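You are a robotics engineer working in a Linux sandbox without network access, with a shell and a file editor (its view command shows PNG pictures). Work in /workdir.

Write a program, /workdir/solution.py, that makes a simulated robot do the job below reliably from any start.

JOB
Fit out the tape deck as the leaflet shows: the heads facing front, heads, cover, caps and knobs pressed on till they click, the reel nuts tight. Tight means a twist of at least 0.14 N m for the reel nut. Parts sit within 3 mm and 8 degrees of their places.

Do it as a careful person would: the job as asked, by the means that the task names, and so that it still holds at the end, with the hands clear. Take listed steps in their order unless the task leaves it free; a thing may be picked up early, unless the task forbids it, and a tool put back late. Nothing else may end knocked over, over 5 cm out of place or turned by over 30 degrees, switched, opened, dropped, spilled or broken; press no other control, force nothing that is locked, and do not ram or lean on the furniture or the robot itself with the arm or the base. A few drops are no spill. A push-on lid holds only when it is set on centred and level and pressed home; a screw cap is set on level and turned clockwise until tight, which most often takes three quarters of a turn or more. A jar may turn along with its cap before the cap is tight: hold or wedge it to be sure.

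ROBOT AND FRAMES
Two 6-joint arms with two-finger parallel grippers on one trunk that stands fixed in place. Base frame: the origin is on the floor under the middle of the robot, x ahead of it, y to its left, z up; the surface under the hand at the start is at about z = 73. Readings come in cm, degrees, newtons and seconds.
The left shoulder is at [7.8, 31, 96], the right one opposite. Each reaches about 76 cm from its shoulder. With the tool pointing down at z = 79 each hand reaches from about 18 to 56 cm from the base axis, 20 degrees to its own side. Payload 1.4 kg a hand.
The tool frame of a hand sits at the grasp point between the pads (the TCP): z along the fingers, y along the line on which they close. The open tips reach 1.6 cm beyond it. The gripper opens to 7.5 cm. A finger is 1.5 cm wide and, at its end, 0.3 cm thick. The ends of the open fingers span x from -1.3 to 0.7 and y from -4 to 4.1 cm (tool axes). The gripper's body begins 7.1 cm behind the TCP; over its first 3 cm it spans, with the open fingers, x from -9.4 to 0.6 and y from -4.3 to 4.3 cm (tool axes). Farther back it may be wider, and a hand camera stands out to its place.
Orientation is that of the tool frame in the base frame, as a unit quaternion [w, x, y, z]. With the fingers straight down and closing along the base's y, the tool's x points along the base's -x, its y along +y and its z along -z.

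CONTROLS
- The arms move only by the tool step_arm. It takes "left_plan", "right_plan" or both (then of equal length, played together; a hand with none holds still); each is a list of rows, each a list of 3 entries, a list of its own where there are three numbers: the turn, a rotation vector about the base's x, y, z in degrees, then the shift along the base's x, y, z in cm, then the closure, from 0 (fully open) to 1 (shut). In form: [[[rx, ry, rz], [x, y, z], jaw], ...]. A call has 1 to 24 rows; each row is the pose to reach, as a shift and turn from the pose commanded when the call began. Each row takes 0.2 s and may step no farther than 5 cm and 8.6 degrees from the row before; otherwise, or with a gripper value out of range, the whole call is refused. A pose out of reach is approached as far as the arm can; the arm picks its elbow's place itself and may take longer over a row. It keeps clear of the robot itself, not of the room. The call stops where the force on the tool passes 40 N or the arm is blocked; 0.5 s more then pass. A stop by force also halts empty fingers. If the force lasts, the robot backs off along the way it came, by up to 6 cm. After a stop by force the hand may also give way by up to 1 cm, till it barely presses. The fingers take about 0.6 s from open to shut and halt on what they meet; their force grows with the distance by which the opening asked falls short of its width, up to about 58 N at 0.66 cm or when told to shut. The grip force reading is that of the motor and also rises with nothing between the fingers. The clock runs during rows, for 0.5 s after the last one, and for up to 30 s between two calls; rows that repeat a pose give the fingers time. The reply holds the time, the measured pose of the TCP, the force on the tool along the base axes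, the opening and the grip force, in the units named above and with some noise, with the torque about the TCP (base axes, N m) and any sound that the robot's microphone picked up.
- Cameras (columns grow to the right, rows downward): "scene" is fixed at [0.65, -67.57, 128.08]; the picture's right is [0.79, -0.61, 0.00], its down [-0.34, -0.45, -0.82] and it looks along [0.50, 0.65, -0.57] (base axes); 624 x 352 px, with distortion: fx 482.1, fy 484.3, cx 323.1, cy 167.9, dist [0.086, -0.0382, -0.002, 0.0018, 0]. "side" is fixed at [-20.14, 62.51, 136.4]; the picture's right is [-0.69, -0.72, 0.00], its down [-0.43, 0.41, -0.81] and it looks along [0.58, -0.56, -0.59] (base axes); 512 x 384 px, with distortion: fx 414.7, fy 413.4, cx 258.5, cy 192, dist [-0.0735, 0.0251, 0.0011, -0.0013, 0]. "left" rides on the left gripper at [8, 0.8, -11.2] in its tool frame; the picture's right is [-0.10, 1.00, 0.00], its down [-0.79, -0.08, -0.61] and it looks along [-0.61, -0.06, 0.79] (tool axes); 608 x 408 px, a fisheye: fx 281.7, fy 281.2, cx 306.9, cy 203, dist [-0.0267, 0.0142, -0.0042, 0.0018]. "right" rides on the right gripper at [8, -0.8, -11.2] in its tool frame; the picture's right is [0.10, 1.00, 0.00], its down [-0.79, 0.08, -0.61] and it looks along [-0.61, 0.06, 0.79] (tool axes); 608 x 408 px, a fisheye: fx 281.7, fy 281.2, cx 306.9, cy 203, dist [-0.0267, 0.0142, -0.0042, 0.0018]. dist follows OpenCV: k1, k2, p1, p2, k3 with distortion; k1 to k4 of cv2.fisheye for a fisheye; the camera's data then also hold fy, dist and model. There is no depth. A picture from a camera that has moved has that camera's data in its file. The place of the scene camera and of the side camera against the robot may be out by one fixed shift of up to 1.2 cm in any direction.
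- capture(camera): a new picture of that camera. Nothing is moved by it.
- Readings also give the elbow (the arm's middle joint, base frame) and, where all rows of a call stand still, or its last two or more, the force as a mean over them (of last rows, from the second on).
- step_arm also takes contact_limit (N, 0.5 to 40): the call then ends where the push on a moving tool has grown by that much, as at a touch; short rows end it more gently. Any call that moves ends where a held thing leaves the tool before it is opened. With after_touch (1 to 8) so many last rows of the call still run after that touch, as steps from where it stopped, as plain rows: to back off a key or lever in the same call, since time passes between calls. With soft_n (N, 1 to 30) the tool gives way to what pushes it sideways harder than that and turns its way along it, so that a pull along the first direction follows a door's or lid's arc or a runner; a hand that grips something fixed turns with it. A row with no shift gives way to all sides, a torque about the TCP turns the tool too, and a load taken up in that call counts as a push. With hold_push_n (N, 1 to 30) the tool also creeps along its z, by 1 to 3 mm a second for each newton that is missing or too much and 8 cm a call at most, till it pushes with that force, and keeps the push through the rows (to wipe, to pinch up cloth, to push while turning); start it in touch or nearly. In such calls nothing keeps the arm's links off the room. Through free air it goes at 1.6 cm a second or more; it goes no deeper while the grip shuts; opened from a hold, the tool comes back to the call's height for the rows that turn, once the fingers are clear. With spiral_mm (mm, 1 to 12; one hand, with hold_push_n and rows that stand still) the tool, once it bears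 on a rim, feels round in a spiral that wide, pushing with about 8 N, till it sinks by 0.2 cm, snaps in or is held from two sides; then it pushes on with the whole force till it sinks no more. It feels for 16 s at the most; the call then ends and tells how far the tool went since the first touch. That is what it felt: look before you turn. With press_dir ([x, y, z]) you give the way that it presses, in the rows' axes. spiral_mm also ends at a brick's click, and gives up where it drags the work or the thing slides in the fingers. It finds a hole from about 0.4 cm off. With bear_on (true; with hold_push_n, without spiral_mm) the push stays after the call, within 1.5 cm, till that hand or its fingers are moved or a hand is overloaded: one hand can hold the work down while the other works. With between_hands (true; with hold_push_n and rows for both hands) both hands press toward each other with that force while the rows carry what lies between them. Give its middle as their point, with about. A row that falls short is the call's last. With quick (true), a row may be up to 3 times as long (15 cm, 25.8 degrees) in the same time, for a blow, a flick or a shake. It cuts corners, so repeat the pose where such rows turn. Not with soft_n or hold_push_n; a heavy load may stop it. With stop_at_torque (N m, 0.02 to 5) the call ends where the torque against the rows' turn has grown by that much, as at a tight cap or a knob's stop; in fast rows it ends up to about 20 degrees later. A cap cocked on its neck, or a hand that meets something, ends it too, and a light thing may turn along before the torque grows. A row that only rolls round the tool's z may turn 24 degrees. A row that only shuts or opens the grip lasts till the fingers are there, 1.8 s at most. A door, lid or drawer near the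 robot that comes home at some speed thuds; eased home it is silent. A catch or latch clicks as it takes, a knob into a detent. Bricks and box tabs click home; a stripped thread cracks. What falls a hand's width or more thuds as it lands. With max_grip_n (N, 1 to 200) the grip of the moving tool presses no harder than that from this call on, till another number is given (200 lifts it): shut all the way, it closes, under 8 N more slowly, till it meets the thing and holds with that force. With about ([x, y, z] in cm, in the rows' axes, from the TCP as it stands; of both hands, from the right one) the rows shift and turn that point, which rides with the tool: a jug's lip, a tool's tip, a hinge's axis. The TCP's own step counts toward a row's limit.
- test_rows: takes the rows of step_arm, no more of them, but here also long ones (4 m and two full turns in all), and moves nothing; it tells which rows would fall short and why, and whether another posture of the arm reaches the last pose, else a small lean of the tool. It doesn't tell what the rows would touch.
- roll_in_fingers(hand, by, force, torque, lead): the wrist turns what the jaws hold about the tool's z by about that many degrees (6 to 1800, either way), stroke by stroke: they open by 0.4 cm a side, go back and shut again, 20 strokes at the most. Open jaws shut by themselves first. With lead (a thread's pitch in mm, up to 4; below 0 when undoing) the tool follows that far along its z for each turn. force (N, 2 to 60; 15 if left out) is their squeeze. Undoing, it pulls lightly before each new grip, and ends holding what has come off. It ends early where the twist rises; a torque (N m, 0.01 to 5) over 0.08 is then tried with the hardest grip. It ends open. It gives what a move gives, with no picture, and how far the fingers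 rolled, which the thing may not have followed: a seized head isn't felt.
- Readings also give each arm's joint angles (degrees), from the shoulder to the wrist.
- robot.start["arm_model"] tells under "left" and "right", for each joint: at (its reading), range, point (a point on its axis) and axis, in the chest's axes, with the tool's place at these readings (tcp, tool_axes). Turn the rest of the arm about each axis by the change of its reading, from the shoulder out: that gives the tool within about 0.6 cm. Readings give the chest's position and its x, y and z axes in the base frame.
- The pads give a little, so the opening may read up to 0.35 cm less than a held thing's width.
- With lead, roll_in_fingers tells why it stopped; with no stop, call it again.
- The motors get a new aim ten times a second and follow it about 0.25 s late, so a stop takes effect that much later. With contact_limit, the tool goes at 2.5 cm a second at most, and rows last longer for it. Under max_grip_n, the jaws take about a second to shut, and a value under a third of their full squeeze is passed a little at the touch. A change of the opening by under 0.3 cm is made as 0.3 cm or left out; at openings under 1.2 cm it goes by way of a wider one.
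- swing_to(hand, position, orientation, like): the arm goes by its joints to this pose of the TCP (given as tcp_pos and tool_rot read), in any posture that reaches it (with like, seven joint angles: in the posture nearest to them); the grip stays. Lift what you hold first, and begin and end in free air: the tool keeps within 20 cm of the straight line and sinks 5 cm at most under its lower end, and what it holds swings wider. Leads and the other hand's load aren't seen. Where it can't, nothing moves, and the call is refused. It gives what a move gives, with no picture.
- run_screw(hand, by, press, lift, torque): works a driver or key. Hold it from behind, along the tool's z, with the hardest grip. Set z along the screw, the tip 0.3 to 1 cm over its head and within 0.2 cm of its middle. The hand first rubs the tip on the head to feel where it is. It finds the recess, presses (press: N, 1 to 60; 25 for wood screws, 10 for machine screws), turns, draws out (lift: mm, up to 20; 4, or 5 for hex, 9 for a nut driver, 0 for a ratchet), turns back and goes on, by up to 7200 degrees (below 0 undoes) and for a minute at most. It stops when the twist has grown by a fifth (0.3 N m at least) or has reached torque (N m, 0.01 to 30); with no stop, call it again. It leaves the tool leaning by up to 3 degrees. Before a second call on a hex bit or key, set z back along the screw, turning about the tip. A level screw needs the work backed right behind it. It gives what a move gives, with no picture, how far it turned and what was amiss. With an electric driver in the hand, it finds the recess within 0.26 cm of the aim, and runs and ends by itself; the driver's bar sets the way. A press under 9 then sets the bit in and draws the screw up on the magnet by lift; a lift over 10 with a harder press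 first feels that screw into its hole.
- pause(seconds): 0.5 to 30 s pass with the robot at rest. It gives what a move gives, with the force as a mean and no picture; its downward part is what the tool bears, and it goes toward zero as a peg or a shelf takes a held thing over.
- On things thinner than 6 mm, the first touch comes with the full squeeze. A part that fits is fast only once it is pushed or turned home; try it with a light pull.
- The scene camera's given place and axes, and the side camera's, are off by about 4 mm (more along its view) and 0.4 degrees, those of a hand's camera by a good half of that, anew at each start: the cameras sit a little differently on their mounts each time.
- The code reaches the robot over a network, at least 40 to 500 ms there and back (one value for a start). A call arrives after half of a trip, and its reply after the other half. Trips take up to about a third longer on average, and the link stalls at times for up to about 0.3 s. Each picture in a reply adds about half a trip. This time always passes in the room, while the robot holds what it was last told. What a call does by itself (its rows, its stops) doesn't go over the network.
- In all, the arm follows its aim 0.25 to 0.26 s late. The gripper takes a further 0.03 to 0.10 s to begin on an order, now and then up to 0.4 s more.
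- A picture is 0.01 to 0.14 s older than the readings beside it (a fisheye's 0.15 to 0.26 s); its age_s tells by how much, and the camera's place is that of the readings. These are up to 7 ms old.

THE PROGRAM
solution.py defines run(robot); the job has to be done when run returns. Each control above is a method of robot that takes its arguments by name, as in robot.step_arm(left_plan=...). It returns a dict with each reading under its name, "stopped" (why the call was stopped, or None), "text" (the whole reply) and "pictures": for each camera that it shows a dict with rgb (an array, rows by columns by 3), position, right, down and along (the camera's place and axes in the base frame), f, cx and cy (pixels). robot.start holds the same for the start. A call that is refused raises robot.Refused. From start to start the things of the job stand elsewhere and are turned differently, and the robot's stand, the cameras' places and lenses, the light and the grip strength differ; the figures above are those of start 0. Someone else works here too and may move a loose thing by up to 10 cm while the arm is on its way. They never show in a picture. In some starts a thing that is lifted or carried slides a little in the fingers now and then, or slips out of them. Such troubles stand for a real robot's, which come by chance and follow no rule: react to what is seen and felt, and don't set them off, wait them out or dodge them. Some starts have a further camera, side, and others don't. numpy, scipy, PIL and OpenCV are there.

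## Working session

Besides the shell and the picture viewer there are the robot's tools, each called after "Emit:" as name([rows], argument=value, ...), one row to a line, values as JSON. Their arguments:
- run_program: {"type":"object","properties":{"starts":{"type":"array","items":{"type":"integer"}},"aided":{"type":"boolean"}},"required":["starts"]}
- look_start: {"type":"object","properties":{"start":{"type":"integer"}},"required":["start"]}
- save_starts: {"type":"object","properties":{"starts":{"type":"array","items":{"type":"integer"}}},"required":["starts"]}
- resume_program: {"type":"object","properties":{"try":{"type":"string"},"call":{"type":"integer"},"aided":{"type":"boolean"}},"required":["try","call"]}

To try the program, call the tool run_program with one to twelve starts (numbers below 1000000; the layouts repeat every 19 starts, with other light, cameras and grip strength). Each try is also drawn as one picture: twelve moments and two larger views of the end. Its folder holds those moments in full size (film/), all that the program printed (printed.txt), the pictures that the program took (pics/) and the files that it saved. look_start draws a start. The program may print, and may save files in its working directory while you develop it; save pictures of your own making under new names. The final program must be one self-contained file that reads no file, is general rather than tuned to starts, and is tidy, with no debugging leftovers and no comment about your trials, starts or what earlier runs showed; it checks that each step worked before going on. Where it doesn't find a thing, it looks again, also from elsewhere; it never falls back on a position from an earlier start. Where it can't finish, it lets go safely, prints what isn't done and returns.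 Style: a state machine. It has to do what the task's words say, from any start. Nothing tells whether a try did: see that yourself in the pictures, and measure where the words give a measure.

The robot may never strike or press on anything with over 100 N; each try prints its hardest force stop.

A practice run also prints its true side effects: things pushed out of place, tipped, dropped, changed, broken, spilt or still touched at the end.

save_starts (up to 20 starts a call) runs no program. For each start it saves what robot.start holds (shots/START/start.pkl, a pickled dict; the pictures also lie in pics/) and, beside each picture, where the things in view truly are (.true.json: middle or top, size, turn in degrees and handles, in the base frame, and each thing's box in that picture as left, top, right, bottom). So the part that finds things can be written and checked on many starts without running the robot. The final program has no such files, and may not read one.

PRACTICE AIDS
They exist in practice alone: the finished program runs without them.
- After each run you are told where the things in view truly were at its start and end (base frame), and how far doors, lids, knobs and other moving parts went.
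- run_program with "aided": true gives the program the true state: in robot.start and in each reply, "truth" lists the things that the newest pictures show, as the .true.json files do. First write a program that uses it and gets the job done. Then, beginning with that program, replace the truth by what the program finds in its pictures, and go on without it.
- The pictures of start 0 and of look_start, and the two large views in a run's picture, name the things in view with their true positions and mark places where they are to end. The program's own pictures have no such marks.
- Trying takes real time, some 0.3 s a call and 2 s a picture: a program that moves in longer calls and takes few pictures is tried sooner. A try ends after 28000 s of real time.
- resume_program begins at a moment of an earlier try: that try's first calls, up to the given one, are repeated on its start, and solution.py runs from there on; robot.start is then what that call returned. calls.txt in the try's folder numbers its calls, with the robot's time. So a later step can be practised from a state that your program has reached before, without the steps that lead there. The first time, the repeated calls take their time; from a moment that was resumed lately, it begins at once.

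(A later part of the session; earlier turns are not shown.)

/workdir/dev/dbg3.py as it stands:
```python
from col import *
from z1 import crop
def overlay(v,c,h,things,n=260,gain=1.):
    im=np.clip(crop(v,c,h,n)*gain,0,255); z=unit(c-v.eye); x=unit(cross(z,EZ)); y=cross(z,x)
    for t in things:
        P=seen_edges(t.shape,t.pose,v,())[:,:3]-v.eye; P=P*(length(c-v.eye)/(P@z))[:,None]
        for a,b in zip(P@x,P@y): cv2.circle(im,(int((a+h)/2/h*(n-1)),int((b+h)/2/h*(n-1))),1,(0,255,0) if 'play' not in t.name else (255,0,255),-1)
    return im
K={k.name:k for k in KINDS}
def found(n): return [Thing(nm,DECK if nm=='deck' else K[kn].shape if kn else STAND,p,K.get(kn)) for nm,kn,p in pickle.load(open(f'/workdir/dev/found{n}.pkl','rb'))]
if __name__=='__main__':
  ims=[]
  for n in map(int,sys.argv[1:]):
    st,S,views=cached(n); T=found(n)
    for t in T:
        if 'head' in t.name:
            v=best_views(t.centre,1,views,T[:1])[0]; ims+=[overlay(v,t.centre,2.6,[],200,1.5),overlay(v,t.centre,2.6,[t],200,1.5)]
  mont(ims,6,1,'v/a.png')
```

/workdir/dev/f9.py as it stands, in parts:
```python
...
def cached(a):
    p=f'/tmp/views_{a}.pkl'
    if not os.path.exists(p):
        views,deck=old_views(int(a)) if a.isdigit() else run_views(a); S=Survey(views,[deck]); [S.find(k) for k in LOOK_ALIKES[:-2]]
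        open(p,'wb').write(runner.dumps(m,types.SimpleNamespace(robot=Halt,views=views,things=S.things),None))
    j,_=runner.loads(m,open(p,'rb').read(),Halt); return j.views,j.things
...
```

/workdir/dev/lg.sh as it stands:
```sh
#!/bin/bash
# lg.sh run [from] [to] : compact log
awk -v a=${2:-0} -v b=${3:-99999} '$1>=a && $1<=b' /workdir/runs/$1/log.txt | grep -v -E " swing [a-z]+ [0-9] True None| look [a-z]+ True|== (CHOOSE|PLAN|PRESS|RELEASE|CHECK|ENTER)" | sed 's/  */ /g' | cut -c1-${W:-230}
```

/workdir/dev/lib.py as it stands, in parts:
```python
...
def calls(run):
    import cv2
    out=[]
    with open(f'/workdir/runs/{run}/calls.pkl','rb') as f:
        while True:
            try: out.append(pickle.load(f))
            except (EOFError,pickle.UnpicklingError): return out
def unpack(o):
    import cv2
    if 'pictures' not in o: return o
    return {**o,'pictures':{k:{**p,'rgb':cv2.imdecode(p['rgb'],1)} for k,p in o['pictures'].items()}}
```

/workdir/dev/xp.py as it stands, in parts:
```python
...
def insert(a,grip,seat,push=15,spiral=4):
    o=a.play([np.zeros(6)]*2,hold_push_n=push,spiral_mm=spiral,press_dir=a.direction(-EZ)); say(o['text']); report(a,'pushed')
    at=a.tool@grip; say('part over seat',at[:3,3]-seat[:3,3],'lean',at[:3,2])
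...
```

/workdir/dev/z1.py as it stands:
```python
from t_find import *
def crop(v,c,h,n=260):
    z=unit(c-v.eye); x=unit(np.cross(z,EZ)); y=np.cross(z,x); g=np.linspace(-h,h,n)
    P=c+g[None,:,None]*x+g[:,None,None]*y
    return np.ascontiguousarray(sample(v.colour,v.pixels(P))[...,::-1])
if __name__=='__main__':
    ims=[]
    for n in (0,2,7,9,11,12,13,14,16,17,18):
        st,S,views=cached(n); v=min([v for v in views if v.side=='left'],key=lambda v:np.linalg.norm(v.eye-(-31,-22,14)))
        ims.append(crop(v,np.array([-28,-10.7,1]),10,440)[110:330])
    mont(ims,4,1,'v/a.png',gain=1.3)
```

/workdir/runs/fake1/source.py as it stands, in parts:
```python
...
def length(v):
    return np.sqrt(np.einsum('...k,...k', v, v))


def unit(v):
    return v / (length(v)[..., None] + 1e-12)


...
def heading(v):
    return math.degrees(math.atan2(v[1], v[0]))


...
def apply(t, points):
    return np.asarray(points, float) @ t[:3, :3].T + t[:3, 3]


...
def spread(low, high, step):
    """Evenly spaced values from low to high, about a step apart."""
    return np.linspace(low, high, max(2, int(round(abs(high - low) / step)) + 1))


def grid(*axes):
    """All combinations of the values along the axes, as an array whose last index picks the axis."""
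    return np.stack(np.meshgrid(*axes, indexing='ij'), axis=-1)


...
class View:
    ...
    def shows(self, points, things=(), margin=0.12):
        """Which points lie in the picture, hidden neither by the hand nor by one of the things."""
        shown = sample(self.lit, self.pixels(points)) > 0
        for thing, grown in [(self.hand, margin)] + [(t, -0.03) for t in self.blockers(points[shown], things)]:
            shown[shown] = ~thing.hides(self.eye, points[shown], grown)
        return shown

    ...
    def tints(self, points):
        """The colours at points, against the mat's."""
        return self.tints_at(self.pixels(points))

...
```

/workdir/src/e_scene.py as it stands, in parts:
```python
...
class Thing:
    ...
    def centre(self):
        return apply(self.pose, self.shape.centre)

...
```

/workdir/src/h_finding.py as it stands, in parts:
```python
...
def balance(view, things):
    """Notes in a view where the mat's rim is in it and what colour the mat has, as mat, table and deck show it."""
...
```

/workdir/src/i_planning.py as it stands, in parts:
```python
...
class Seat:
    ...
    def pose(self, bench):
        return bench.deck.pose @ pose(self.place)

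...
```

View /workdir/v/a.png

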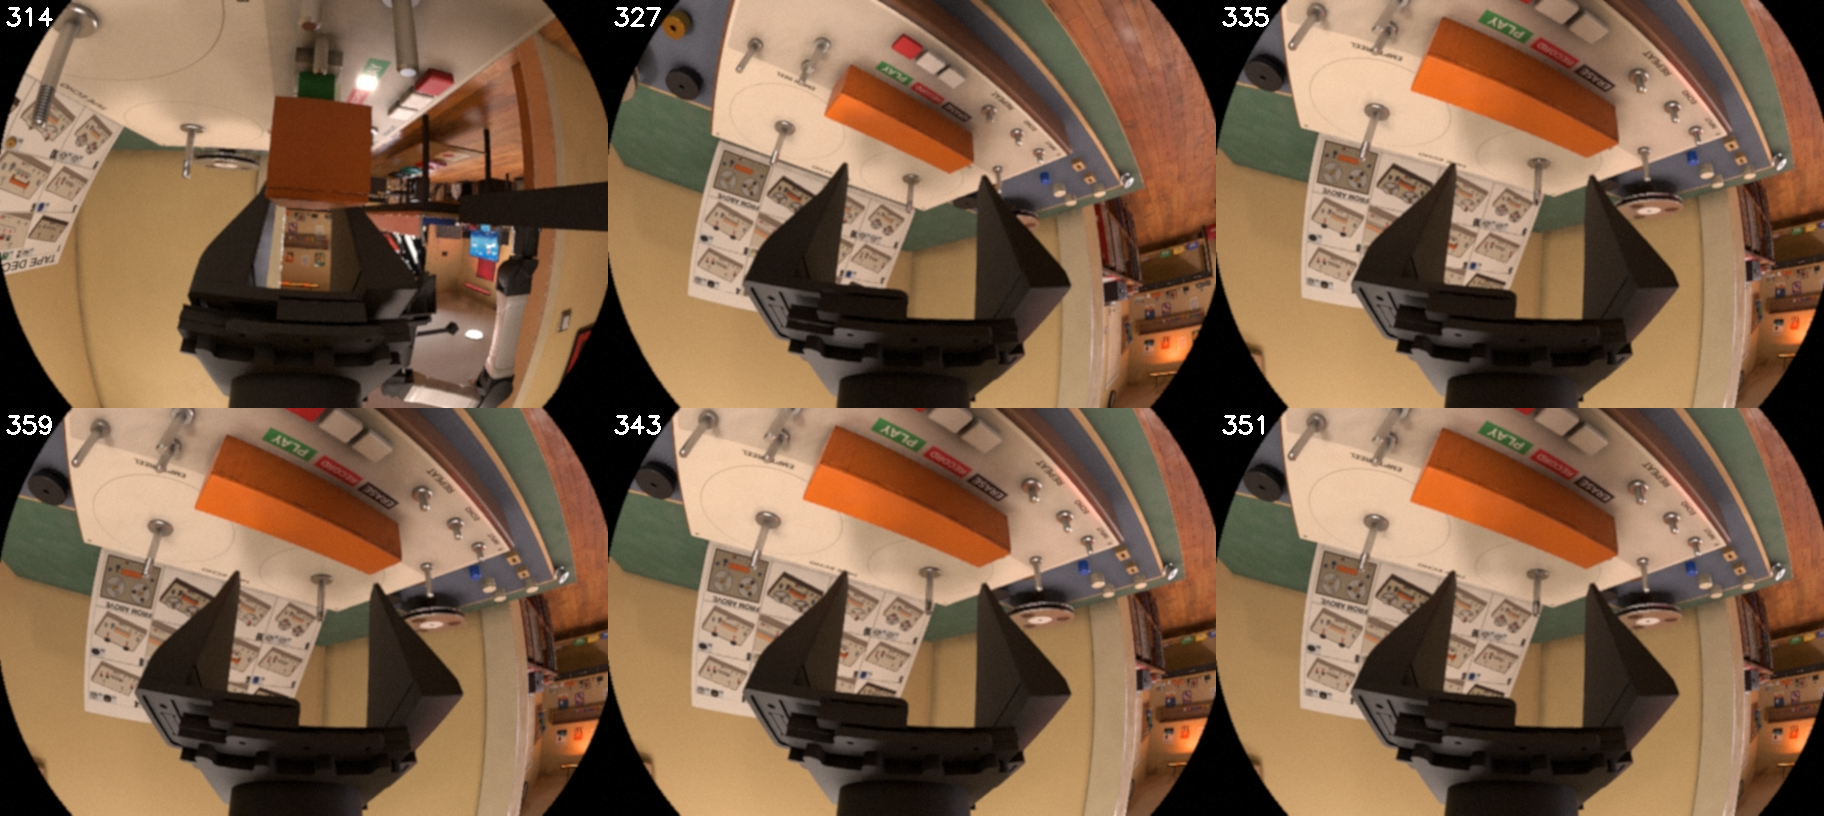

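```bash
cd /workdir; for s in 187 183 179 182; do echo "== $s"; W=200 dev/lg.sh 018_start$s | awk '/plan cover/{p=1} /plan reel table/{p=0} p' | grep -v -E "track|look|grip|shut|down" | head -24; done; python - <<'E'
import sys; sys.path.insert(0,'dev')
import lib
c=lib.calls('018_start188')
for n in list(range(316,324))+[330,331,332,333]:
    r=c[n][2]; print(n,c[n][0],r.get('heard'),r.get('stopped'),[l for l in r['text'].split('\n') if 'sound' in l or 'heard' in l])
E
grep -i -E "cover|head" runs/018_start188/printed.txt | head
```

```text
== 187
 199 plan cover 3.50 ((right 3.18 h-7 t20 c0.0 [39. -6.] h-180 t20 c0.1 ))
 199 == PICK head cover t 304.20
 203 plan cover 3.50 ((right 3.18 h-7 t20 c0.0 [38. -5.] h-180 t20 c0.1 ))
 203 == PICK head cover t 312.90
 215 hover [-.05 -.01 2.2] [.05 .06 .10]
 216 peck [.00 -.03 1.0] 1.80 [.20 -.00 .50] 
 217 lowered [-.00 -.02 -.02] [-.40 .48 1.6] 
 218 press 14 [-.02 -.14 -.35] [-.49 -.36 .12] [-.32 2.1 16.8] None
 219 press 22 [.14 -.30 -.68] [-1.2 -.64 .18] [2.1 -4.1 24.1] snap None
 223 height [-.00 .02 -.04] [-.07 -.24 -.00] 1.19
== 183
 166 plan cover 5.70 ((right 3.18 h90 t-0 c0.0 [40. -7.] h-120 t-0 c0.0 [ 3. -4.]) (left 3.18 h60 t10 c0.0 [ 3. -4.] h87 t10 c0.0 ))
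 166 == PICK head cover t 249.70
 174 == PUT_DOWN head cover t 261.60
 181 plan cover 2.60 ((left 3.18 h60 t10 c0.0 [ 3. -4.] h87 t10 c0.0 ))
 181 == PICK head cover t 272.10
 196 hover [-.05 .04 2.1] [.18 -.15 .10]
 197 hover [.10 .01 2.0] [.07 -.15 .10]
 198 hover [-.08 -.01 2.0] [.19 .08 .01]
 199 hover [-.10 .01 2.0] [-.03 .20 .02]
 200 peck [.00 .01 1.1] 1.80 [1.3 1.9 1.5] 
 201 lowered [.04 .04 .16] [-1.6 -1.4 1.2] 
 202 press 14 [.06 -.07 -.13] [-.03 -.16 .10] [-.91 -1.8 11.5] None
 203 press 22 [.08 -.06 -.32] [-.14 -.04 .11] [1.9 .48 19.9] snap None
 207 height [.01 -.01 -.01] [-.60 -.14 -.00] 1.28
== 179
 104 plan cover 3.20 ((right 3.18 h90 t10 c0.0 [40. -7.] h91 t10 c0.0 ))
 104 == PICK head cover t 152.00
 117 hover [-.00 .01 2.1] [-.11 -.07 -.13]
 118 peck [.05 .06 1.0] 1.80 [2.0 -2.3 1.4] 
 119 lowered [.00 .09 .03] [-.40 .19 1.8] 
 120 press 14 [-.04 -.01 -.21] [-.21 -.06 -.13] [-1.3 1.9 15.7] None
 121 press 22 [-.07 -.08 -.44] [-.55 -.29 -.15] [2.6 -2.3 23.7] snap None
 125 height [.00 -.01 -.03] [-.46 -.14 .00] 1.20
 125 plan knob 2.70 ((left 2.18 h120 t10 c0.0 [-40. -4.] h46 t10 c0.0 ))
 125 == PICK knob 1 t 177.10
 137 pitched 0.39 0.00 [-.04 .00 .01]
 139 hover [-.08 .09 1.3] [-.19 .14 .15]
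 140 hover [.05 .04 1.4] [-.03 -.05 .15]
 141 peck [.02 -.03 .82] 1.10 [-3.3 -1.4 6.7] 
 142 rubbed [-.06 -.14 .42] 1.10 [.80 .81 -.59] 
 143 lowered [-.06 -.09 .19] [-.30 .37 1.8] 
 144 press 14 [-.15 -.00 -.22] [-.26 .21 -.36] [-3.1 -3.2 12.2] snap None
 148 height [-.00 -.00 -.09] [-.06 .24 .00] 0.47
 148 plan knob 2.90 ((left 2.18 h104 t-0 c0.0 [-34. -4.] h31 t-0 c0.1 ))
 148 == PICK knob 2 t 209.50
 159 hover [.02 .04 1.6] [-.19 .12 .22]
 160 peck [-.09 -.04 .35] 1.10 [-.60 -1.1 1.1] 
 161 lowered [-.07 -.05 .10] [-.80 -.75 3.0] 
 162 press 14 [-.08 -.00 -.19] [.05 -.14 -.03] [-.98 -.60 13.1] snap None
== 182
 284 plan cover 6.80 ((right 3.18 h90 t10 c0.0 [40. -7.] h-0 t10 c0.0 [34. -6.]) (right 3.18 h-180 t30 c0.0 [34. -6.] h180 t30 c0.1 ))
 284 == PICK head cover t 382.70
 293 == PUT_DOWN head cover t 394.50
 300 plan cover 3.90 ((right 3.18 h-180 t30 c0.0 [34. -6.] h180 t30 c0.1 ))
 300 == PICK head cover t 402.80
 313 hover [-.01 .04 2.2] [.17 -.20 -.11]
 314 peck [.03 .14 .98] 1.80 [-2.6 2.8 .92] 
 315 lowered [.02 .11 .08] [-2.3 2.4 2.7] 
 316 press 14 [-.02 -.05 -.38] [-.57 -.12 -.10] [1.8 -1.3 16.0] None
 317 press 22 [.03 -.26 -.71] [-1.0 .04 .01] [5.3 -4.2 24.2] snap None
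 321 height [.00 .00 -.02] [.06 -.30 .00] 1.07
316 step_arm None None []
317 step_arm None None []
318 step_arm None None []
319 step_arm None None []
320 step_arm None None []
321 step_arm None None []
322 step_arm None None []
323 step_arm None None []
330 capture None None []
331 step_arm None None []
332 step_arm None None []
333 step_arm None None []
Not done: head cover, left reel table, right reel table, full reel, empty reel. The last trouble: the head cover would not go all the way down.
```

```bash
cd /workdir; python - <<'E'
import sys; sys.path.insert(0,'dev')
import lib,cv2,numpy as np
I=[]
for run,n in (('018_start187',223),('018_start188',327),('018_start188',300),('018_start188',298),('018_start194',47),('018_start194',69)):
    c=lib.calls(run)
    while c[n][0]!='capture': n-=1
    im=np.asarray(lib.unpack(c[n][2])['pictures'][c[n][1]['camera']]['rgb'])[...,::-1].copy(); cv2.putText(im,f'{run} {n}',(5,25),0,.8,(255,255,255),2); I.append(im)
cv2.imwrite('v/a.png',np.vstack([np.hstack(I[:3]),np.hstack(I[3:])]))
E
cat src/h_finding.py
```

```text
# ---------------------------------------------------------------------------------------------- finding the parts

LEANING = unit(np.array([0.53, 0, -1]))  # what points down of a round part that stands on the mat's edge


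def floor_heights(points, deck):
    on_deck = (abs(apply(inverse(deck.pose), points)[..., :2]) < DECK.high[:2]).all(-1)
    return np.where(on_deck, PLATE_Z, np.where((abs(points[..., :2]) < MAT_OUTER).all(-1), 0.0, TABLE_Z))


def balance(view, things):
    """Notes in a view where the mat's rim is in it and what colour the mat has, as mat, table and deck show it."""
    view.mute(np.vstack([MAT_RIM, MAT_EDGE, placed(pose(TABLE_Z * EZ), MAT_EDGE)]))
    points = grid(spread(-48, 48, 2.5), spread(-18, 21, 2.5), (0,)).reshape(-1, 3)
    points[:, 2] = floor_heights(points, things[0])
    points = points[view.shows(points, things) & (length(points - view.eye) < 45)]
    view.white = np.zeros(3)
    if len(points):
        view.white = np.median(view.tints(points) - [FLOOR_TINTS[z] for z in points[:, 2]], axis=0)


def likeness(tints, colour):
    return np.exp(-0.5 * np.sum(((tints - colour[..., :3]) / colour[..., 3:]) ** 2, axis=-1))


def colour_support(kind, at, views, things, shifts=NO_SHIFT):
    """How well the colours in the views are those of a part at this pose (0 to 1), for each shift."""
    total, count, points = np.zeros(len(shifts)), 3, apply(at, kind.spots[:, :3])
    normals = kind.spot_normals @ at[:3, :3].T
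    shade = np.outer(kind.shading * (1 - normals[:, 2].clip(0)), (1, 0, 0))
    for view in views:
        shown = view.shows(points, things) & ~kind.shape.hides(apply(inverse(at), view.eye), kind.spots[:, :3], -0.03)
        if kind.mirrors:
            shown &= (points - view.eye)[:, 2] > 2 * np.sum((points - view.eye) * normals, axis=1) * normals[:, 2]
        if shown.any():
            total += likeness(view.tints_at(view.shifted(points[shown], shifts)) + shade[shown], kind.spots[shown, 3:]).sum(1)
            count += shown.sum()
    return total / count


def sights(kind, at, views, things, shifts, blur):
    """How surely the views show a part at this pose, by its edges and its colours, for each shift."""
    edges = support(kind.shape, at, views, things, shifts, blur).clip(0)
    return edges + np.sqrt(edges * colour_support(kind, at, views, things, shifts))


def sight(kind, at, views, things):
    return sights(kind, at, views, things, NO_SHIFT, 0)[0]


def resting(shape, underside, place, floor, direction=0.0):
    """The pose of a shape that lies on a floor with its middle over a place."""
    axes = turn(EZ, direction) @ (turn(EX, 180) if underside[2] == 1 else align(underside, -EZ))
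    return pose((*(place - axes @ shape.centre)[:2], floor - (shape.skin @ axes[2]).min()), axes)


def likely_poses(kind, place, deck):
    """The poses in which a part may lie about a place, in groups, the likeliest group first."""
    def poses(underside, floor):
        directions = np.arange(0, 360, min(20, 40 / kind.shape.radius)) / (2 if kind.reversible else 1)
        directions = (0,) if kind.round and abs(underside[2]) == 1 else directions
        return [resting(kind.shape, underside, place, floor, d) for d in directions]

    floors = np.unique(floor_heights(place + circle(0.8, 0, 1)[:, :3], deck))
    if kind.stand:
        yield poses(-EZ, kind.stand_height + kind.shape.low[2])
    for underside in kind.undersides:
        group = [at for floor in floors for at in poses(underside, floor)]
        if kind.round and underside[2] == -1 and abs(max(abs(place[:2]) - MAT_OUTER)) < 2:
            group += [resting(kind.shape, LEANING, place, TABLE_Z, d) for d in range(0, 360, 90)]
        yield group


def search(kind, poses, views, things, reach):
    """The best fit of a part's shape near any of some poses, as its sight and its pose."""
    shifts = grid(*[spread(-reach, reach, max(0.15, reach / 12))] * 2, (0,)).reshape(-1, 3)
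    rough = []
    for at in poses:
        scores = sights(kind, at, views[:2], things, shifts, 1.0)
        rough.append((scores.max(), pose(shifts[np.argmax(scores)]) @ at))
    rough = [at for _, at in sorted(rough, key=first, reverse=True)[:2 if len(poses) < 8 else 5]]
    fits = [refine(kind.shape, at, views, freedom_of([0.3 * EX, 0.3 * EY], [8 * EZ]), things) for at in rough]
    return max(((sight(kind, at, views, things), at) for at in fits), key=first)


def best_views(place, radius, views, things):
    """Up to three views that show the most of a place."""
    points = place + np.vstack([circle(radius, z, radius / 2)[:, :3] for z in (-0.5, 0.3)])
    merits = [(view.shows(points, things).mean() ** 2 / length(place - view.eye), view) for view in views]
    merits = sorted(merits, key=first, reverse=True)[:3]
    return [view for merit, view in merits if merit > max(0.005, 0.53 * merits[0][0])]


def fit_at(kind, place, views, things, ways=9):
    """The part of a kind that fits best about a place, in any of the so many likeliest ways to lie."""
    views = best_views(place, kind.shape.high[0], views, things)
    around = place + circle(kind.shape.radius + 1.5, 0, 1.0)[:, :3]
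    near = [t for t in things if any(view.blockers(around, [t]) for view in views)]
    best = 0.0, pose(place)
    for count, poses in zip(range(ways), likely_poses(kind, place, things[0])):
        if not views or best[0] > kind.plain + 0.15:
            break
        score, at = search(kind, poses, views, near, 0.6 + 0.4 * kind.shape.radius if kind.colours else 2.0)
        best = max(best, (score - 0.03 * min(count, 2), at), key=first)
    if best[0] > 0.5:
        at = refine(kind.shape, best[1], views, freedom_of(np.diag([0.3, 0.3, 0.15]), np.diag([5, 5, 5])), near)
        best = max(best, (sight(kind, at, views, near) - 0.06, at), key=first)
    nearest = min([length(place - view.eye) for view in views], default=0)
    on_table = (apply(best[1], kind.shape.centre)[:2] - WORK_AREA.T).prod(0).max() < 0
    return Thing(kind.name, kind.shape, best[1], kind, best[0] * np.interp(nearest, (35, 45), (1, 0.7)) * on_table)


def overlap(a, b):
    """How deep two things reach into each other."""
    if length(a.centre - b.centre) > a.shape.radius + b.shape.radius:
        return 0.0
    return max(-p.distances(apply(q.pose, np.vstack([q.shape.skin, q.shape.centre]))).min() for p, q in ((a, b), (b, a)))


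def shades(thing, place):
    """Whether a place lies in the shade under a reel, where no part is."""
    return thing.kind is REELS and length((place - thing.centre)[:2]) < 6.6 and 1 < (thing.centre - place)[2] < 4.5


def clashes(part, things):
    return any(overlap(part, t) > 0.3 or shades(t, part.centre) for t in things)


def lacking(kind, things):
    return kind.count - sum(t.kind is kind for t in things)


def surest(parts):
    return sorted(parts, key=operator.attrgetter('sight'), reverse=True)


class Survey:
    """Views of the table, laid onto level grids at the heights where parts show their colours."""

    STEP, HEIGHTS = 0.3, (1.2, 2.4, 4.2)

    def __init__(self, views, things):
        self.views, self.things, self.layers = views, [], []
        places = grid(*[np.arange(*ends, self.STEP) for ends in WORK_AREA], (0,))[:, :, 0]
        self.size, places = places.shape[:2], places.reshape(-1, 3)
        for height in self.HEIGHTS:
            points = places + np.outer(floor_heights(places, things[0]) + height, EZ)
            for view in views:
                cells = np.nonzero(length(points - view.eye) < 42)[0]
                cells = cells[view.shows(points[cells], margin=0.3)]
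                self.layers.append((height, view, cells, points[cells], view.tints(points[cells]), length(points[cells] - view.eye) ** -2))
        self.places, self.floors = places, floor_heights(places, things[0])
        for thing in things:
            self.add(thing)

    def add(self, thing):
        """Takes a thing as known: what it covers in the views tells nothing about others."""
        self.things.append(thing)
        for _, view, _, points, _, weights in self.layers:
            near = length(points - thing.centre) < thing.shape.radius + 6
            weights[near] *= ~thing.hides(view.eye, view.eye + (points[near] - view.eye) * (1 if thing.shape is DECK else 1.1), 0.05)

    def likely_places(self, kind):
        """The places that have most of a kind's colour or, if that is like the mat's, most corners; the best first."""
        size, peaks, places = kind.shape.high[:2].mean() / self.STEP, [], []
        for level in {min(self.HEIGHTS, key=lambda h: abs(z + 0.75 * kind.shape.high[2] - h)) for z in (0, kind.stand_height)}:
            feature, total = np.zeros(len(self.places)), np.full(len(self.places), 2e-4)
            for height, view, cells, points, tints, weights in self.layers:
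                if height == level:
                    matches = [likeness(tints, np.ravel(colour)) for colour in kind.colours] or [3 * sample(view.corners, view.pixels(points))]
                    feature[cells] += weights * np.max(matches, axis=0)
                    total[cells] += weights
            inner, outer = (cv2.GaussianBlur((feature / total).reshape(self.size), (0, 0), f * size) for f in (0.6, 1.6))
            blobs = inner - outer
            tops = ((blobs == cv2.dilate(blobs, np.ones((9, 9)))) & (blobs > 0.03)).ravel()
            peaks += zip(blobs.ravel()[tops] / np.where(self.floors[tops] > 0, 2.5, 1), self.places[tops] + np.outer(self.floors[tops] + level, EZ))
        for _, place in sorted(peaks, key=first, reverse=True):
            taken = any(t.distances(place[None])[0] < 0 or shades(t, place) for t in self.things)
            places += [] if taken or any(length((place - other)[:2]) < 0.7 for other in places) else [place]
        return places

    def find(self, kinds):
        """Looks for parts of kinds that are alike. Those that show plainly are known from now on; it returns the doubtful ones."""
        places = {kind: self.likely_places(kind)[:45 if kind.round or not kind.colours else 10] for kind in kinds if lacking(kind, self.things)}
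        fits = [fit_at(kind, place, self.views, self.things, 1) for kind in places for place in places[kind][:kind.count + 5]]

        def go_on(kind, more_places, ways):
            for place in more_places:
                plain = self.plain(fits)
                if lacking(kind, self.things + plain) and all(p.distances(place[None])[0] > 1 for p in plain if p.kind is kind):
                    fits.append(fit_at(kind, place, self.views, self.things, ways))

        for kind, likely in places.items():
            go_on(kind, likely[kind.count + 5:], 1)
            best = [p.centre for p in surest(fits) if p.kind is kind and all(length((p.centre - q)[:2]) > 1 for q in likely[:kind.count + 3])]
            go_on(kind, likely[:kind.count + 3] + best[:kind.count + 1] + likely[kind.count + 3:16] * (not kind.colours), 9)
        for part in self.plain(fits):
            for thing in filter(None, (part, stand_under(part))):
                self.add(thing)
        return self.apart([p for p in fits if p.sight > 0.45 * p.kind.plain and lacking(p.kind, self.things)])

    def apart(self, fits):
        """Those fits that clash neither with a better one nor with a known thing, the best first."""
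        parts = []
        for part in surest(fits):
            parts += [] if clashes(part, self.things + parts) else [part]
        return parts

    def plain(self, fits):
        parts = []
        for part in self.apart([p for p in fits if p.sight > p.kind.plain]):
            parts += [part] if lacking(part.kind, self.things + parts) else []
        return parts


def stand_under(part):
    """The holder or stand on which a part is, if it is on one."""
    kind = part.kind
    if kind.stand and part.pose[2, 2] > 0.95 and abs(part.pose[2, 3] - kind.stand_height) < 0.35:
        at = pose((*part.pose[:2, 3], 0), turn(EZ, heading(part.pose[:3, 0])))
        return Thing('stand', kind.stand, at, HOLDERS if kind.stand is HOLDER else None)
    return None


def track(part, views, things, reach=1.0):
    """The pose near a part's known one that the views show, and its sight."""
    shape, (*_, upright) = part.shape, abs(part.pose[2, :3])
    shifts = grid(*[spread(-reach, reach, 0.1)] * 2, (0,)).reshape(-1, 3)
    scores = support(shape, part.pose, views, things, shifts, 1.0) - 0.04 * length(shifts)
    spins = [4 * EZ] * int(upright < 0.99 or not part.kind.round) + [3 * EX, 3 * EY] * int(abs(part.pose[2, :3]).max() < 0.995)
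    at = refine(shape, pose(shifts[np.argmax(scores)]) @ part.pose, views, freedom_of(np.diag([0.2, 0.2, 0.06]), spins), things)
    return at, sight(part.kind, at, views, things)


def is_gone(part, view, things):
    """Whether a view shows a part's place well, but not the part."""
    others = [t for t in things if t is not part]
    if length(part.centre - view.eye) > 27 or view.shows(apply(part.pose, part.shape.skin[::3]), others, 0.4).mean() < 0.85:
        return False
    return sight(part.kind, part.pose, [view], others) < 0.3 and track(part, [view], others, 0.5)[1] < 0.42 * part.kind.plain


def tape_on(reel, views):
    """How much of the ring of windows in a reel's flange shows the colour of tape."""
    ring = apply(reel.pose, np.vstack([circle(radius, 1.2, 0.3)[:, :3] for radius in (3.8, 4.2, 4.6)]))
    return np.mean(np.concatenate([likeness(view.tints(ring[view.shows(ring)]), np.ravel(TAPE)) for view in views] + [[0]]))
```

View /workdir/v/a.png

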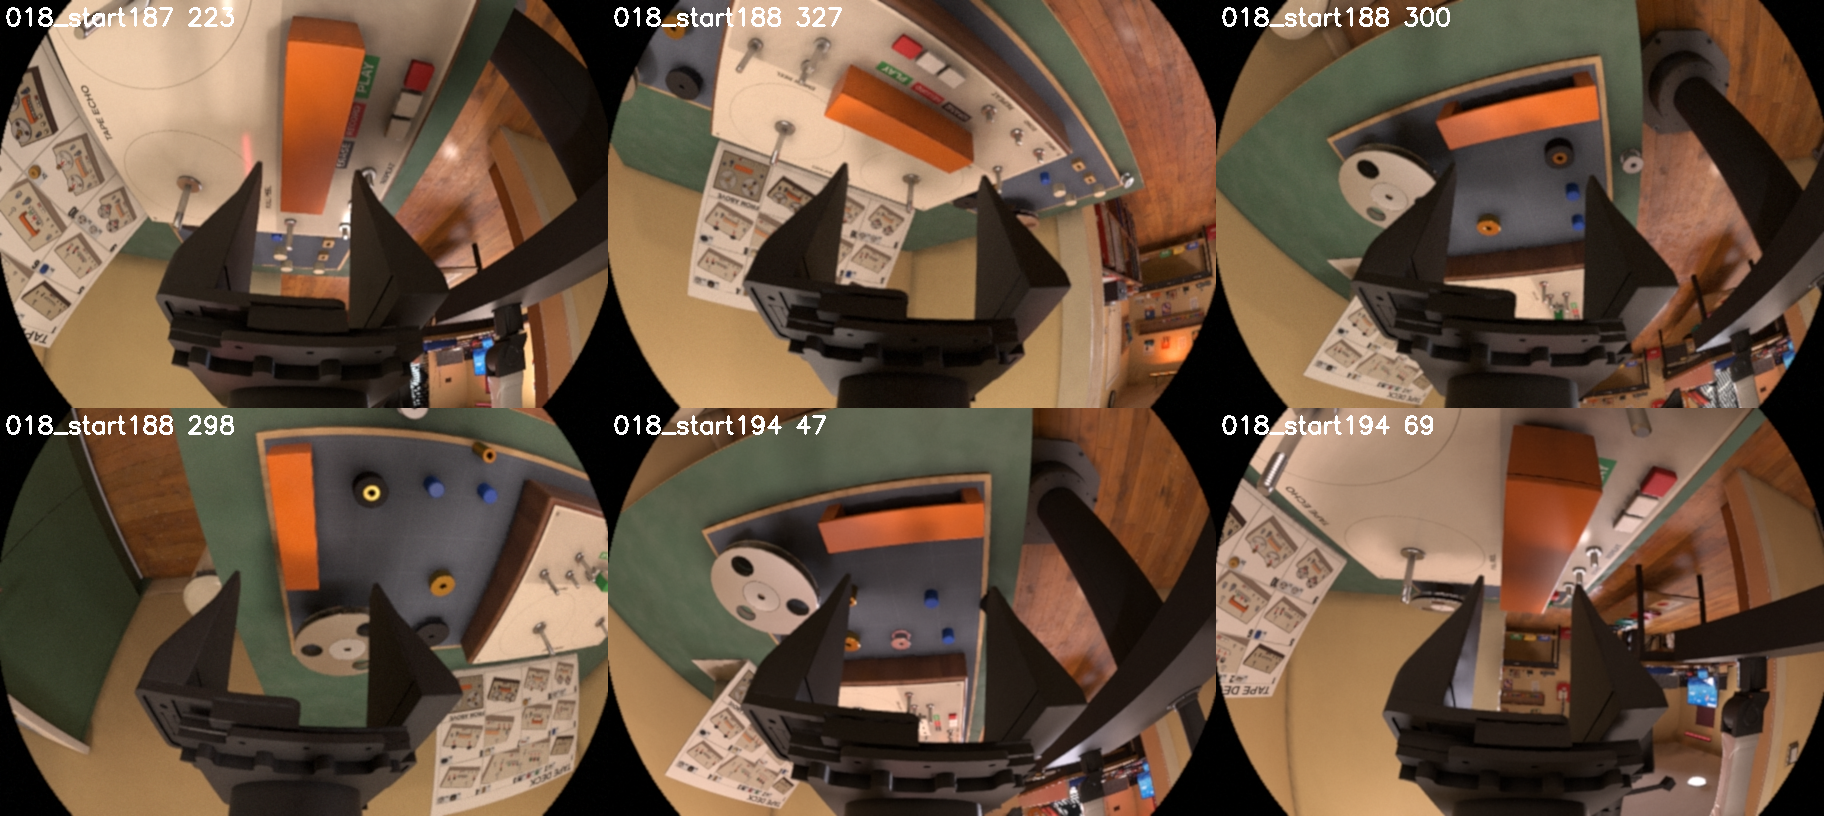

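```bash
cd /workdir; cat dev/t_plan.py; ls dev; sed -n 110,125p src/e_scene.py
```

```text
from dbg3 import *

SV=pickle.load(open('/workdir/dev/surveys.pkl','rb'))
class FakeRobot:
    def __init__(s,st): s.start=st
def scene(n):
    S=SV[n]; st=pickle.load(open(glob.glob(f'/workdir/runs/00[67]_start{n}/log.pkl')[0],'rb'))[0]
    bench=Bench(); T=found(n); bench.deck=T[0]; bench.parts=T[1:]
    for t in truth(n,S['deck']):
        if t['name']=='guide roller':
            g=min([p for p in bench.parts if p.kind is GUIDE_ROLLERS],key=lambda p:length(p.centre-t['world']))
            if length(g.centre-t['world'])>1:
                g=min([p for p in bench.parts if p.kind is GUIDE_ROLLERS and all(length(p.centre-u['world'])>1 for u in truth(n,S['deck']))],key=lambda p:0)
                g.pose=resting(GUIDE_ROLLER,EX if t['tilt']>80 else -EZ,t['world'],TABLE_Z,t.get('yaw',0))
    bench.parts+=[stand_under(p) for p in bench.parts if p.kind and stand_under(p) and not any(length(q.centre-stand_under(p).centre)<.5 for q in bench.parts)]
    for side in ('left','right'):
        a=Arm(FakeRobot(st),side,bench); c=a.calibration; c.stand=S['base'][side]; c.errors=S['errors'][side].copy(); c.errors[12:]=0; c.mount=S['mount'][side]; bench.arms.append(a)
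        a.reading=pose((27,a.hand_side*38,97),hand_axes(0,0))
    return bench
def desc(stop):
    t=stop.tool; return 'h%.0f t%.0f c%.1f'%(heading(-t[:3,0]) if abs(t[2,1])<.5 else heading(t[:3,2]),np.degrees(np.arctan2(-t[2,0],-t[2,2])) if abs(t[2,1])<.5 else np.degrees(np.arcsin(-t[2,2])),stop.cost)
def test(n,steps=range(9),verbose=False):
    bench=scene(n); out=[]; T0=time.time()
    for k,step in enumerate(leaflet()):
        step=sorted(step,key=lambda s:min(p.pose[2,2] for p in bench.parts if p.kind is s.kind)>.9) if k==0 else step
        for seat in step:
            c=[p for p in bench.parts if p.kind is seat.kind and not hasattr(p,'done')]
            part=min(c,key=lambda p:p.centre[0]) if seat.kind is REELS or seat.place[0]<0 else max(c,key=lambda p:p.centre[0])
            if k in steps:
                t0=time.time(); N=[]; plan.__globals__['note']=lambda *a:N.append(a); legs=plan(bench,part,site_of(part),seat.site(bench),[]); cost=N[-1][2]
                if verbose or cost>5.5:
                    out.append('  %s %s T%.0f: %.1f %.1fs '%(seat.name,part.centre[:2].round(0),angle_between(part.pose[:3,2],EZ),cost,time.time()-t0)+' | '.join('%s w%.2f %s > %s %s'%(l.arm.side[0],l.grasp.width,desc(l.start),desc(l.end),l.end.pose[:2,3].round(0) if not l.end.site.seat else '') for l in legs or []))
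            part.pose=seat.pose(bench); part.done=True
    print(n,'%.0fs'%(time.time()-T0),*['\n'+o for o in out],flush=True)
if __name__=='__main__':
    for n in sys.argv[2:]: test(int(n),eval(sys.argv[1]),len(sys.argv)==3)
__pycache__
ba0.pkl
ba0.py
ba1.pkl
ba1.py
ba2.pkl
ba2.py
base.py
blind.py
build.py
col.py
crop.py
dbg.py
dbg2.py
dbg3.py
dims.py
dims2.py
dims3.py
dims4.py
dv.py
ed.py
f1.py
f10.py
f11.py
f2.py
f3.py
f4.py
f5.py
f6.py
f7.py
f8.py
f9.py
fake.py
fing.py
fing2.py
fing3.py
fing4.py
fing5.py
found0.pkl
found1.pkl
found10.pkl
found11.pkl
found12.pkl
found13.pkl
found14.pkl
found15.pkl
found16.pkl
found17.pkl
found18.pkl
found2.pkl
found3.pkl
found4.pkl
found5.pkl
found6.pkl
found7.pkl
found8.pkl
found9.pkl
fric.py
fric2.py
fric3.py
fviews.pkl
g1.py
g2.py
g3.py
g4.py
g5.py
g6.py
g7.py
g8.py
geo.py
hd.sh
held.py
j3.py
km.py
km2.pkl
km2.py
km3.py
l2.py
layouts.py
lg.sh
lib.py
lint.py
mont.py
old_xp_solution.py
pics.py
prof.py
reelik.py
room.py
room2.py
room3.py
room4.py
runner.py
show.py
stiff.py
stiff2.py
surveys.pkl
t_find.py
t_orient.py
t_parts.py
t_plan.py
t_tables.py
views0.pkl
vis0.py
xp.py
z1.py
zoom.py
zoom2.py
REELS = Kind('reel', REEL, [SILVER], rings_of(SILVER, (2.6, 0), (5.8, 0), (2.6, 1.2), (5.8, 1.2)), 2, (-EZ,), reversible=True, stand=STAND, stand_height=3.2)
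NUTS = Kind('reel nut', NUT, [AMBER], rings_of(AMBER, (0.75, 0), (1.47, 1.1), (1.0, 1.7)), 2, ENDS_OR_SIDE)
HOLDERS = Kind('holder', HOLDER, [WOOD], painted(WOOD, grid((-0.95, 0, 0.95), (-0.55, 0.55), (1.0,)), grid((-0.6, 0.6), (-0.8, 0.8), (0.5,))), 3, (-EZ,), round=False)
# The kinds in groups that can be mistaken for one another, the plainest first
LOOK_ALIKES = [[REELS], [COVERS], [REEL_TABLES], [NUTS], [CAPS], [PINCH_ROLLERS], [KNOBS, GUIDE_ROLLERS], [SLEEVES], [HOLDERS], HEADS[:0:-1], HEADS[:1]]
KINDS = [kind for group in LOOK_ALIKES for kind in group]


@dataclass(eq=False)
class Thing:
    name: str
    shape: Body
    pose: np.ndarray
    kind: Kind = None
    sight: float = 0.0
```

```bash
cd /workdir; cat dev/dbg3.py dev/dbg2.py | head -70; sed -n 1,120p src/d_pictures.py
```

```text
from col import *
from z1 import crop
def overlay(v,c,h,things,n=260,gain=1.):
    im=np.clip(crop(v,c,h,n)*gain,0,255); z=unit(c-v.eye); x=unit(cross(z,EZ)); y=cross(z,x)
    for t in things:
        P=seen_edges(t.shape,t.pose,v,())[:,:3]-v.eye; P=P*(length(c-v.eye)/(P@z))[:,None]
        for a,b in zip(P@x,P@y): cv2.circle(im,(int((a+h)/2/h*(n-1)),int((b+h)/2/h*(n-1))),1,(0,255,0) if 'play' not in t.name else (255,0,255),-1)
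    return im
K={k.name:k for k in KINDS}
def found(n): return [Thing(nm,DECK if nm=='deck' else K[kn].shape if kn else STAND,p,K.get(kn)) for nm,kn,p in pickle.load(open(f'/workdir/dev/found{n}.pkl','rb'))]
if __name__=='__main__':
  ims=[]
  for n in map(int,sys.argv[1:]):
    st,S,views=cached(n); T=found(n)
    for t in T:
        if 'head' in t.name:
            v=best_views(t.centre,1,views,T[:1])[0]; ims+=[overlay(v,t.centre,2.6,[],200,1.5),overlay(v,t.centre,2.6,[t],200,1.5)]
  mont(ims,6,1,'v/a.png')
from dbg3 import *
ims=[]
for n,kind,c in ((2,HEADS[0],(-24.6,-11.3,1)),(7,REELS,(-35.5,7.8,3.8)),(1,GUIDE_ROLLERS,(-38.3,-17.7,0)),(2,GUIDE_ROLLERS,(-25.9,-17,0)),(9,GUIDE_ROLLERS,(-34.8,-16.5,.3)),(7,GUIDE_ROLLERS,(-36.5,-18,.2))):
    st,S,views=cached(n); things=[t for t in found(n) if t.kind is not kind and t.kind is not HOLDERS]
    if kind is REELS: things=things[:1]
    for v in views: balance(v,things[:1])
    sv=Survey(views,things); P=sv.likely_places(kind); c=np.array(c)
    k=np.argmin(length((np.array(P)-c)[:,:2])); print(n,kind.name,k,P[k])
    for p in (c,P[k]):
        s,at=fit_at(kind,p,views,things); print('  ',s,at[:3,3] if at is not None else None, at is not None and (support(kind.shape,at,views,things),colour_support(kind,at,views,things)))
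    for v in (best_views(c,kind.shape.high[0],views,things)+views)[:2]:
        ims.append(overlay(v,c,kind.shape.radius*1.3+2,[Thing('x',kind.shape,at)] if at is not None else []))
mont(ims,4,1,'v/a.png',gain=1.5)


# ---------------------------------------------------------------------------------------------- pictures

def sample(image, pixels):
    """An image's values at fractional pixels, given in an array of any shape."""
    flat = np.reshape(pixels, (-1, 2)).astype(np.float32)
    padded = np.vstack([flat, np.zeros((-len(flat) % 1024 + 1024, 2), np.float32)]).reshape(-1, 1024, 2)
    values = cv2.remap(image, padded, None, cv2.INTER_LINEAR).reshape(-1, *image.shape[2:])
    return values[:len(flat)].reshape(pixels.shape[:-1] + image.shape[2:])


def doubled(directions):
    """Directions in a picture with their angles doubled, so that opposite ones are the same."""
    x, y = directions.T
    return np.c_[x * x - y * y, 2 * x * y]


class View:
    """A hand camera's picture, with the poses of the camera and the hand."""

    def __init__(self, picture, camera, tool, fingers):
        self.camera, self.tool, self.fingers = camera, tool, fingers
        self.focal = np.array([picture['f'], picture['fy']])
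        self.middle = np.array([picture['cx'], picture['cy']])
        self.lens = np.r_[picture['dist'][3::-1], 1.0]
        rgb = np.asarray(picture['rgb'])
        self.colour = cv2.GaussianBlur(rgb.astype(np.float32), (0, 0), 0.6)
        rows, columns = np.nonzero(cv2.blur(rgb.max(2), (5, 5)) > 25)
        rim = np.percentile(np.hypot(columns - self.middle[0], rows - self.middle[1]), 99.95)
        lit = np.zeros(rgb.shape[:2], np.uint8)
        cv2.circle(lit, tuple(int(c) for c in self.middle), int(rim) - 3, 1, -1)
        self.lit = cv2.erode(lit, np.ones((7, 7), np.uint8), borderValue=0)
        self.grains, self.muted, self.white = {}, np.zeros((*rgb.shape[:2], 2), np.float32), np.zeros(3)
        self.placed = False  # by the marks that it shows
        self.trusted = True  # unless those marks aren't where they should be

    @property
    def eye(self):
        return self.camera[:3, 3]

    @property
    def hand(self):
        return Thing('hand', self.fingers, self.tool)

    def in_hand(self):
        """The same view with the tool's frame for its world."""
        view = copy.copy(self)
        view.camera, view.tool = inverse(self.tool) @ self.camera, np.eye(4)
        return view

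    def pixels(self, points):
        x = (points - self.eye) @ self.camera[:3, :3]
        off_axis = np.hypot(x[..., 0], x[..., 1]) + 1e-9
        angle = np.arctan2(off_axis, x[..., 2])
        return x[..., :2] * (angle * np.polyval(self.lens, np.minimum(angle, 1.5) ** 2) / off_axis)[..., None] * self.focal + self.middle

    def rays(self, pixels):
        m = (pixels - self.middle) / self.focal
        bent = np.linalg.norm(m, axis=-1, keepdims=True) + 1e-9
        angle = bent
        for _ in range(5):
            angle = bent / np.polyval(self.lens, np.minimum(angle, 1.5) ** 2)
        return np.concatenate([m * np.sin(angle) / bent, np.cos(angle)], axis=-1) @ self.camera[:3, :3].T

    def shows(self, points, things=(), margin=0.12):
        """Which points lie in the picture, hidden neither by the hand nor by one of the things."""
        shown = sample(self.lit, self.pixels(points)) > 0
        for thing, grown in [(self.hand, margin)] + [(t, -0.03) for t in self.blockers(points[shown], things)]:
            shown[shown] = ~thing.hides(self.eye, points[shown], grown)
        return shown

    def blockers(self, points, things):
        """Those of the things that may stand in the way to some of the points."""
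        if not len(things) or not len(points):
            return []
        centres, radii = np.array([t.centre for t in things]) - self.eye, np.array([t.shape.radius for t in things])
        ahead = centres @ unit(points - self.eye).T
        in_line = length(centres) ** 2 - ahead.max(1).clip(0) ** 2 < radii ** 2
        return list(itertools.compress(things, in_line & (length(centres) - radii < length(points - self.eye).max())))

    def tints(self, points):
        """The colours at points, against the mat's."""
        return self.tints_at(self.pixels(points))

    def tints_at(self, pixels):
        return np.log(sample(self.colour, pixels) + 10) @ TINTS.T - self.white

    def shifted(self, points, shifts):
        """About where some points that lie close together show, for each of several shifts of them all."""
        middle = points.mean(0)
        return self.pixels(points) + (self.pixels(middle + shifts) - self.pixels(middle))[:, None]

    def crossings(self, edges):
        """Where edges lie in the picture, and their directions there."""
        pixels = self.pixels(edges[:, :3])
        return pixels, unit(self.pixels(edges[:, :3] + 0.02 * edges[:, 3:6]) - pixels)

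    def match(self, edges, reach):
        """Looks across each edge, so many pixels to either side, for its true place in the picture.

        Rows of six look for any change of colour. Rows of ten also name the mix of red, green and blue that is
        higher on the edge's left, and whether it is a thin line. Returns the normals of the planes through the
        eye in which the edges were found, and a weight for each, which is zero where there was none.
        """
        pixels, along = self.crossings(edges)
        across = np.c_[along[:, 1], -along[:, 0]]
        steps = np.arange(-reach - 2.5, reach + 2.6, 0.5)
        line = pixels[:, None] + steps[:, None] * across[:, None]
        profile = sum(sample(self.colour, line + a * along[:, None]) for a in (-1, 0, 1)) / 3
        brightness = profile.mean((1, 2))[:, None] + 25
        if edges.shape[1] == 6:
            response = length(profile[:, 6:-2] - profile[:, 2:-6]) / 1.7
        else:
            p = np.einsum('nkc,nc->nk', profile, edges[:, 6:9])
            response = np.where(edges[:, 9:] > 0, 1.4 * (2 * p[:, 4:-4] - p[:, :-8] - p[:, 8:]), p[:, 6:-2] - p[:, 2:-6])
        before, here, after = (response[:, k:k + response.shape[1] - 2] / brightness for k in range(3))
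        steps = steps[5:-5]
        peaks = np.where((here >= before) & (here >= after) & (here > 0.05), np.minimum(here, 0.3) + 0.1 * here, 0)
        best = np.arange(len(edges)), np.argmax(peaks * np.exp(-0.5 * (steps / reach) ** 2), axis=1)
```

```bash
cd /workdir/dev; cat > t_cover.py <<'E'
from dbg3 import *
def facing(cover, views, things):
    back = grid(spread(-4, 4, 1), (1.59,), (0.7, 1.3)).reshape(-1, 3)
    out=[]
    for view, side in itertools.product(views, (1, -1)):
        points = apply(cover.pose, back * (1, side, 1))
        rays = unit(view.eye - points)
        ok = view.shows(points, things, 0.3) & (rays @ cover.pose[:3, 1] * side > 0.2) & (length(view.eye - points) < 40)
        if ok.sum()>3: out.append((side,int(ok.sum()),round(float(np.median(rays[ok] @ cover.pose[:3, 1] * side)),2),np.median(view.tints(points[ok]),axis=0).round(2).tolist()))
    return out
for n in range(19):
    st,S,views=cached(n); T=found(n); c=[t for t in T if t.kind is COVERS][0]
    for v in views: balance(v,T)
    print(n,c.centre.round(1),round(heading(c.pose[:3,1])),facing(c,views,[t for t in T if t is not c]))
E
python t_cover.py
```

```text
0 [40.2 -7.5  1.6] -180 [(1, 18, 0.28, [-0.22, 0.47, -0.04])]
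1 [40.  -8.2  1.6] -179 [(1, 18, 0.27, [-0.24, 0.43, -0.05])]
2 [40.2 -7.5  1.6] 180 [(1, 18, 0.3, [-0.26, 0.52, -0.05])]
3 [40.2 -7.5  1.6] -180 [(1, 18, 0.28, [-0.18, 0.6, -0.03]), (1, 18, 0.49, [-0.27, 0.73, 0.02])]
4 [40.1 -7.5  1.6] 180 [(1, 18, 0.32, [-0.25, 0.51, -0.04])]
5 [40.2 -7.5  1.6] 180 [(1, 18, 0.25, [-0.32, 0.46, -0.04]), (1, 18, 0.45, [-0.43, 0.66, -0.01])]
6 [40.2 -7.5  1.6] 180 [(1, 18, 0.31, [-0.22, 0.5, -0.04])]
7 [40.2 -7.5  1.6] 179 [(1, 18, 0.28, [-0.38, 0.51, -0.05]), (1, 16, 0.49, [-0.48, 0.65, -0.02])]
8 [40.1 -7.5  1.6] 180 [(1, 18, 0.23, [-0.31, 0.45, -0.04]), (1, 18, 0.25, [-0.24, 0.49, -0.04])]
9 [40.1 -7.5  1.6] 179 [(1, 18, 0.25, [-0.24, 0.46, -0.05]), (1, 18, 0.47, [-0.39, 0.66, 0.0])]
10 [40.1 -7.5  1.6] 180 [(1, 5, 0.27, [-0.18, 0.51, -0.03]), (1, 18, 0.22, [-0.23, 0.45, -0.04]), (1, 18, 0.4, [-0.38, 0.58, -0.02])]
11 [40.1 -7.5  1.6] 180 [(1, 6, 0.26, [-0.19, 0.5, -0.04]), (1, 18, 0.23, [-0.2, 0.46, -0.05])]
12 [40.1 -7.5  1.6] 180 [(1, 18, 0.27, [-0.3, 0.42, -0.05]), (1, 18, 0.33, [-0.37, 0.49, -0.05])]
13 [40.1 -7.5  1.7] 180 [(1, 18, 0.26, [-0.19, 0.51, -0.03])]
14 [40.1 -7.5  1.6] 180 [(1, 18, 0.27, [-0.21, 0.5, -0.04]), (1, 18, 0.29, [-0.2, 0.52, -0.04])]
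15 [40.2 -7.4  1.6] 180 [(1, 18, 0.26, [-0.24, 0.44, -0.05])]
16 [38.  -5.5  1.6] -97 [(1, 18, 0.31, [-0.07, 0.61, 0.0]), (1, 18, 0.65, [-0.23, 0.82, 0.07])]
17 [40.2 -7.4  1.6] 180 [(1, 8, 0.2, [-0.27, 0.41, -0.05]), (1, 18, 0.38, [-0.32, 0.57, -0.03])]
18 [40.  -7.5  1.6] -2 [(-1, 7, 0.29, [-0.21, 0.56, -0.03]), (-1, 15, 0.22, [-0.2, 0.39, -0.04])]
```

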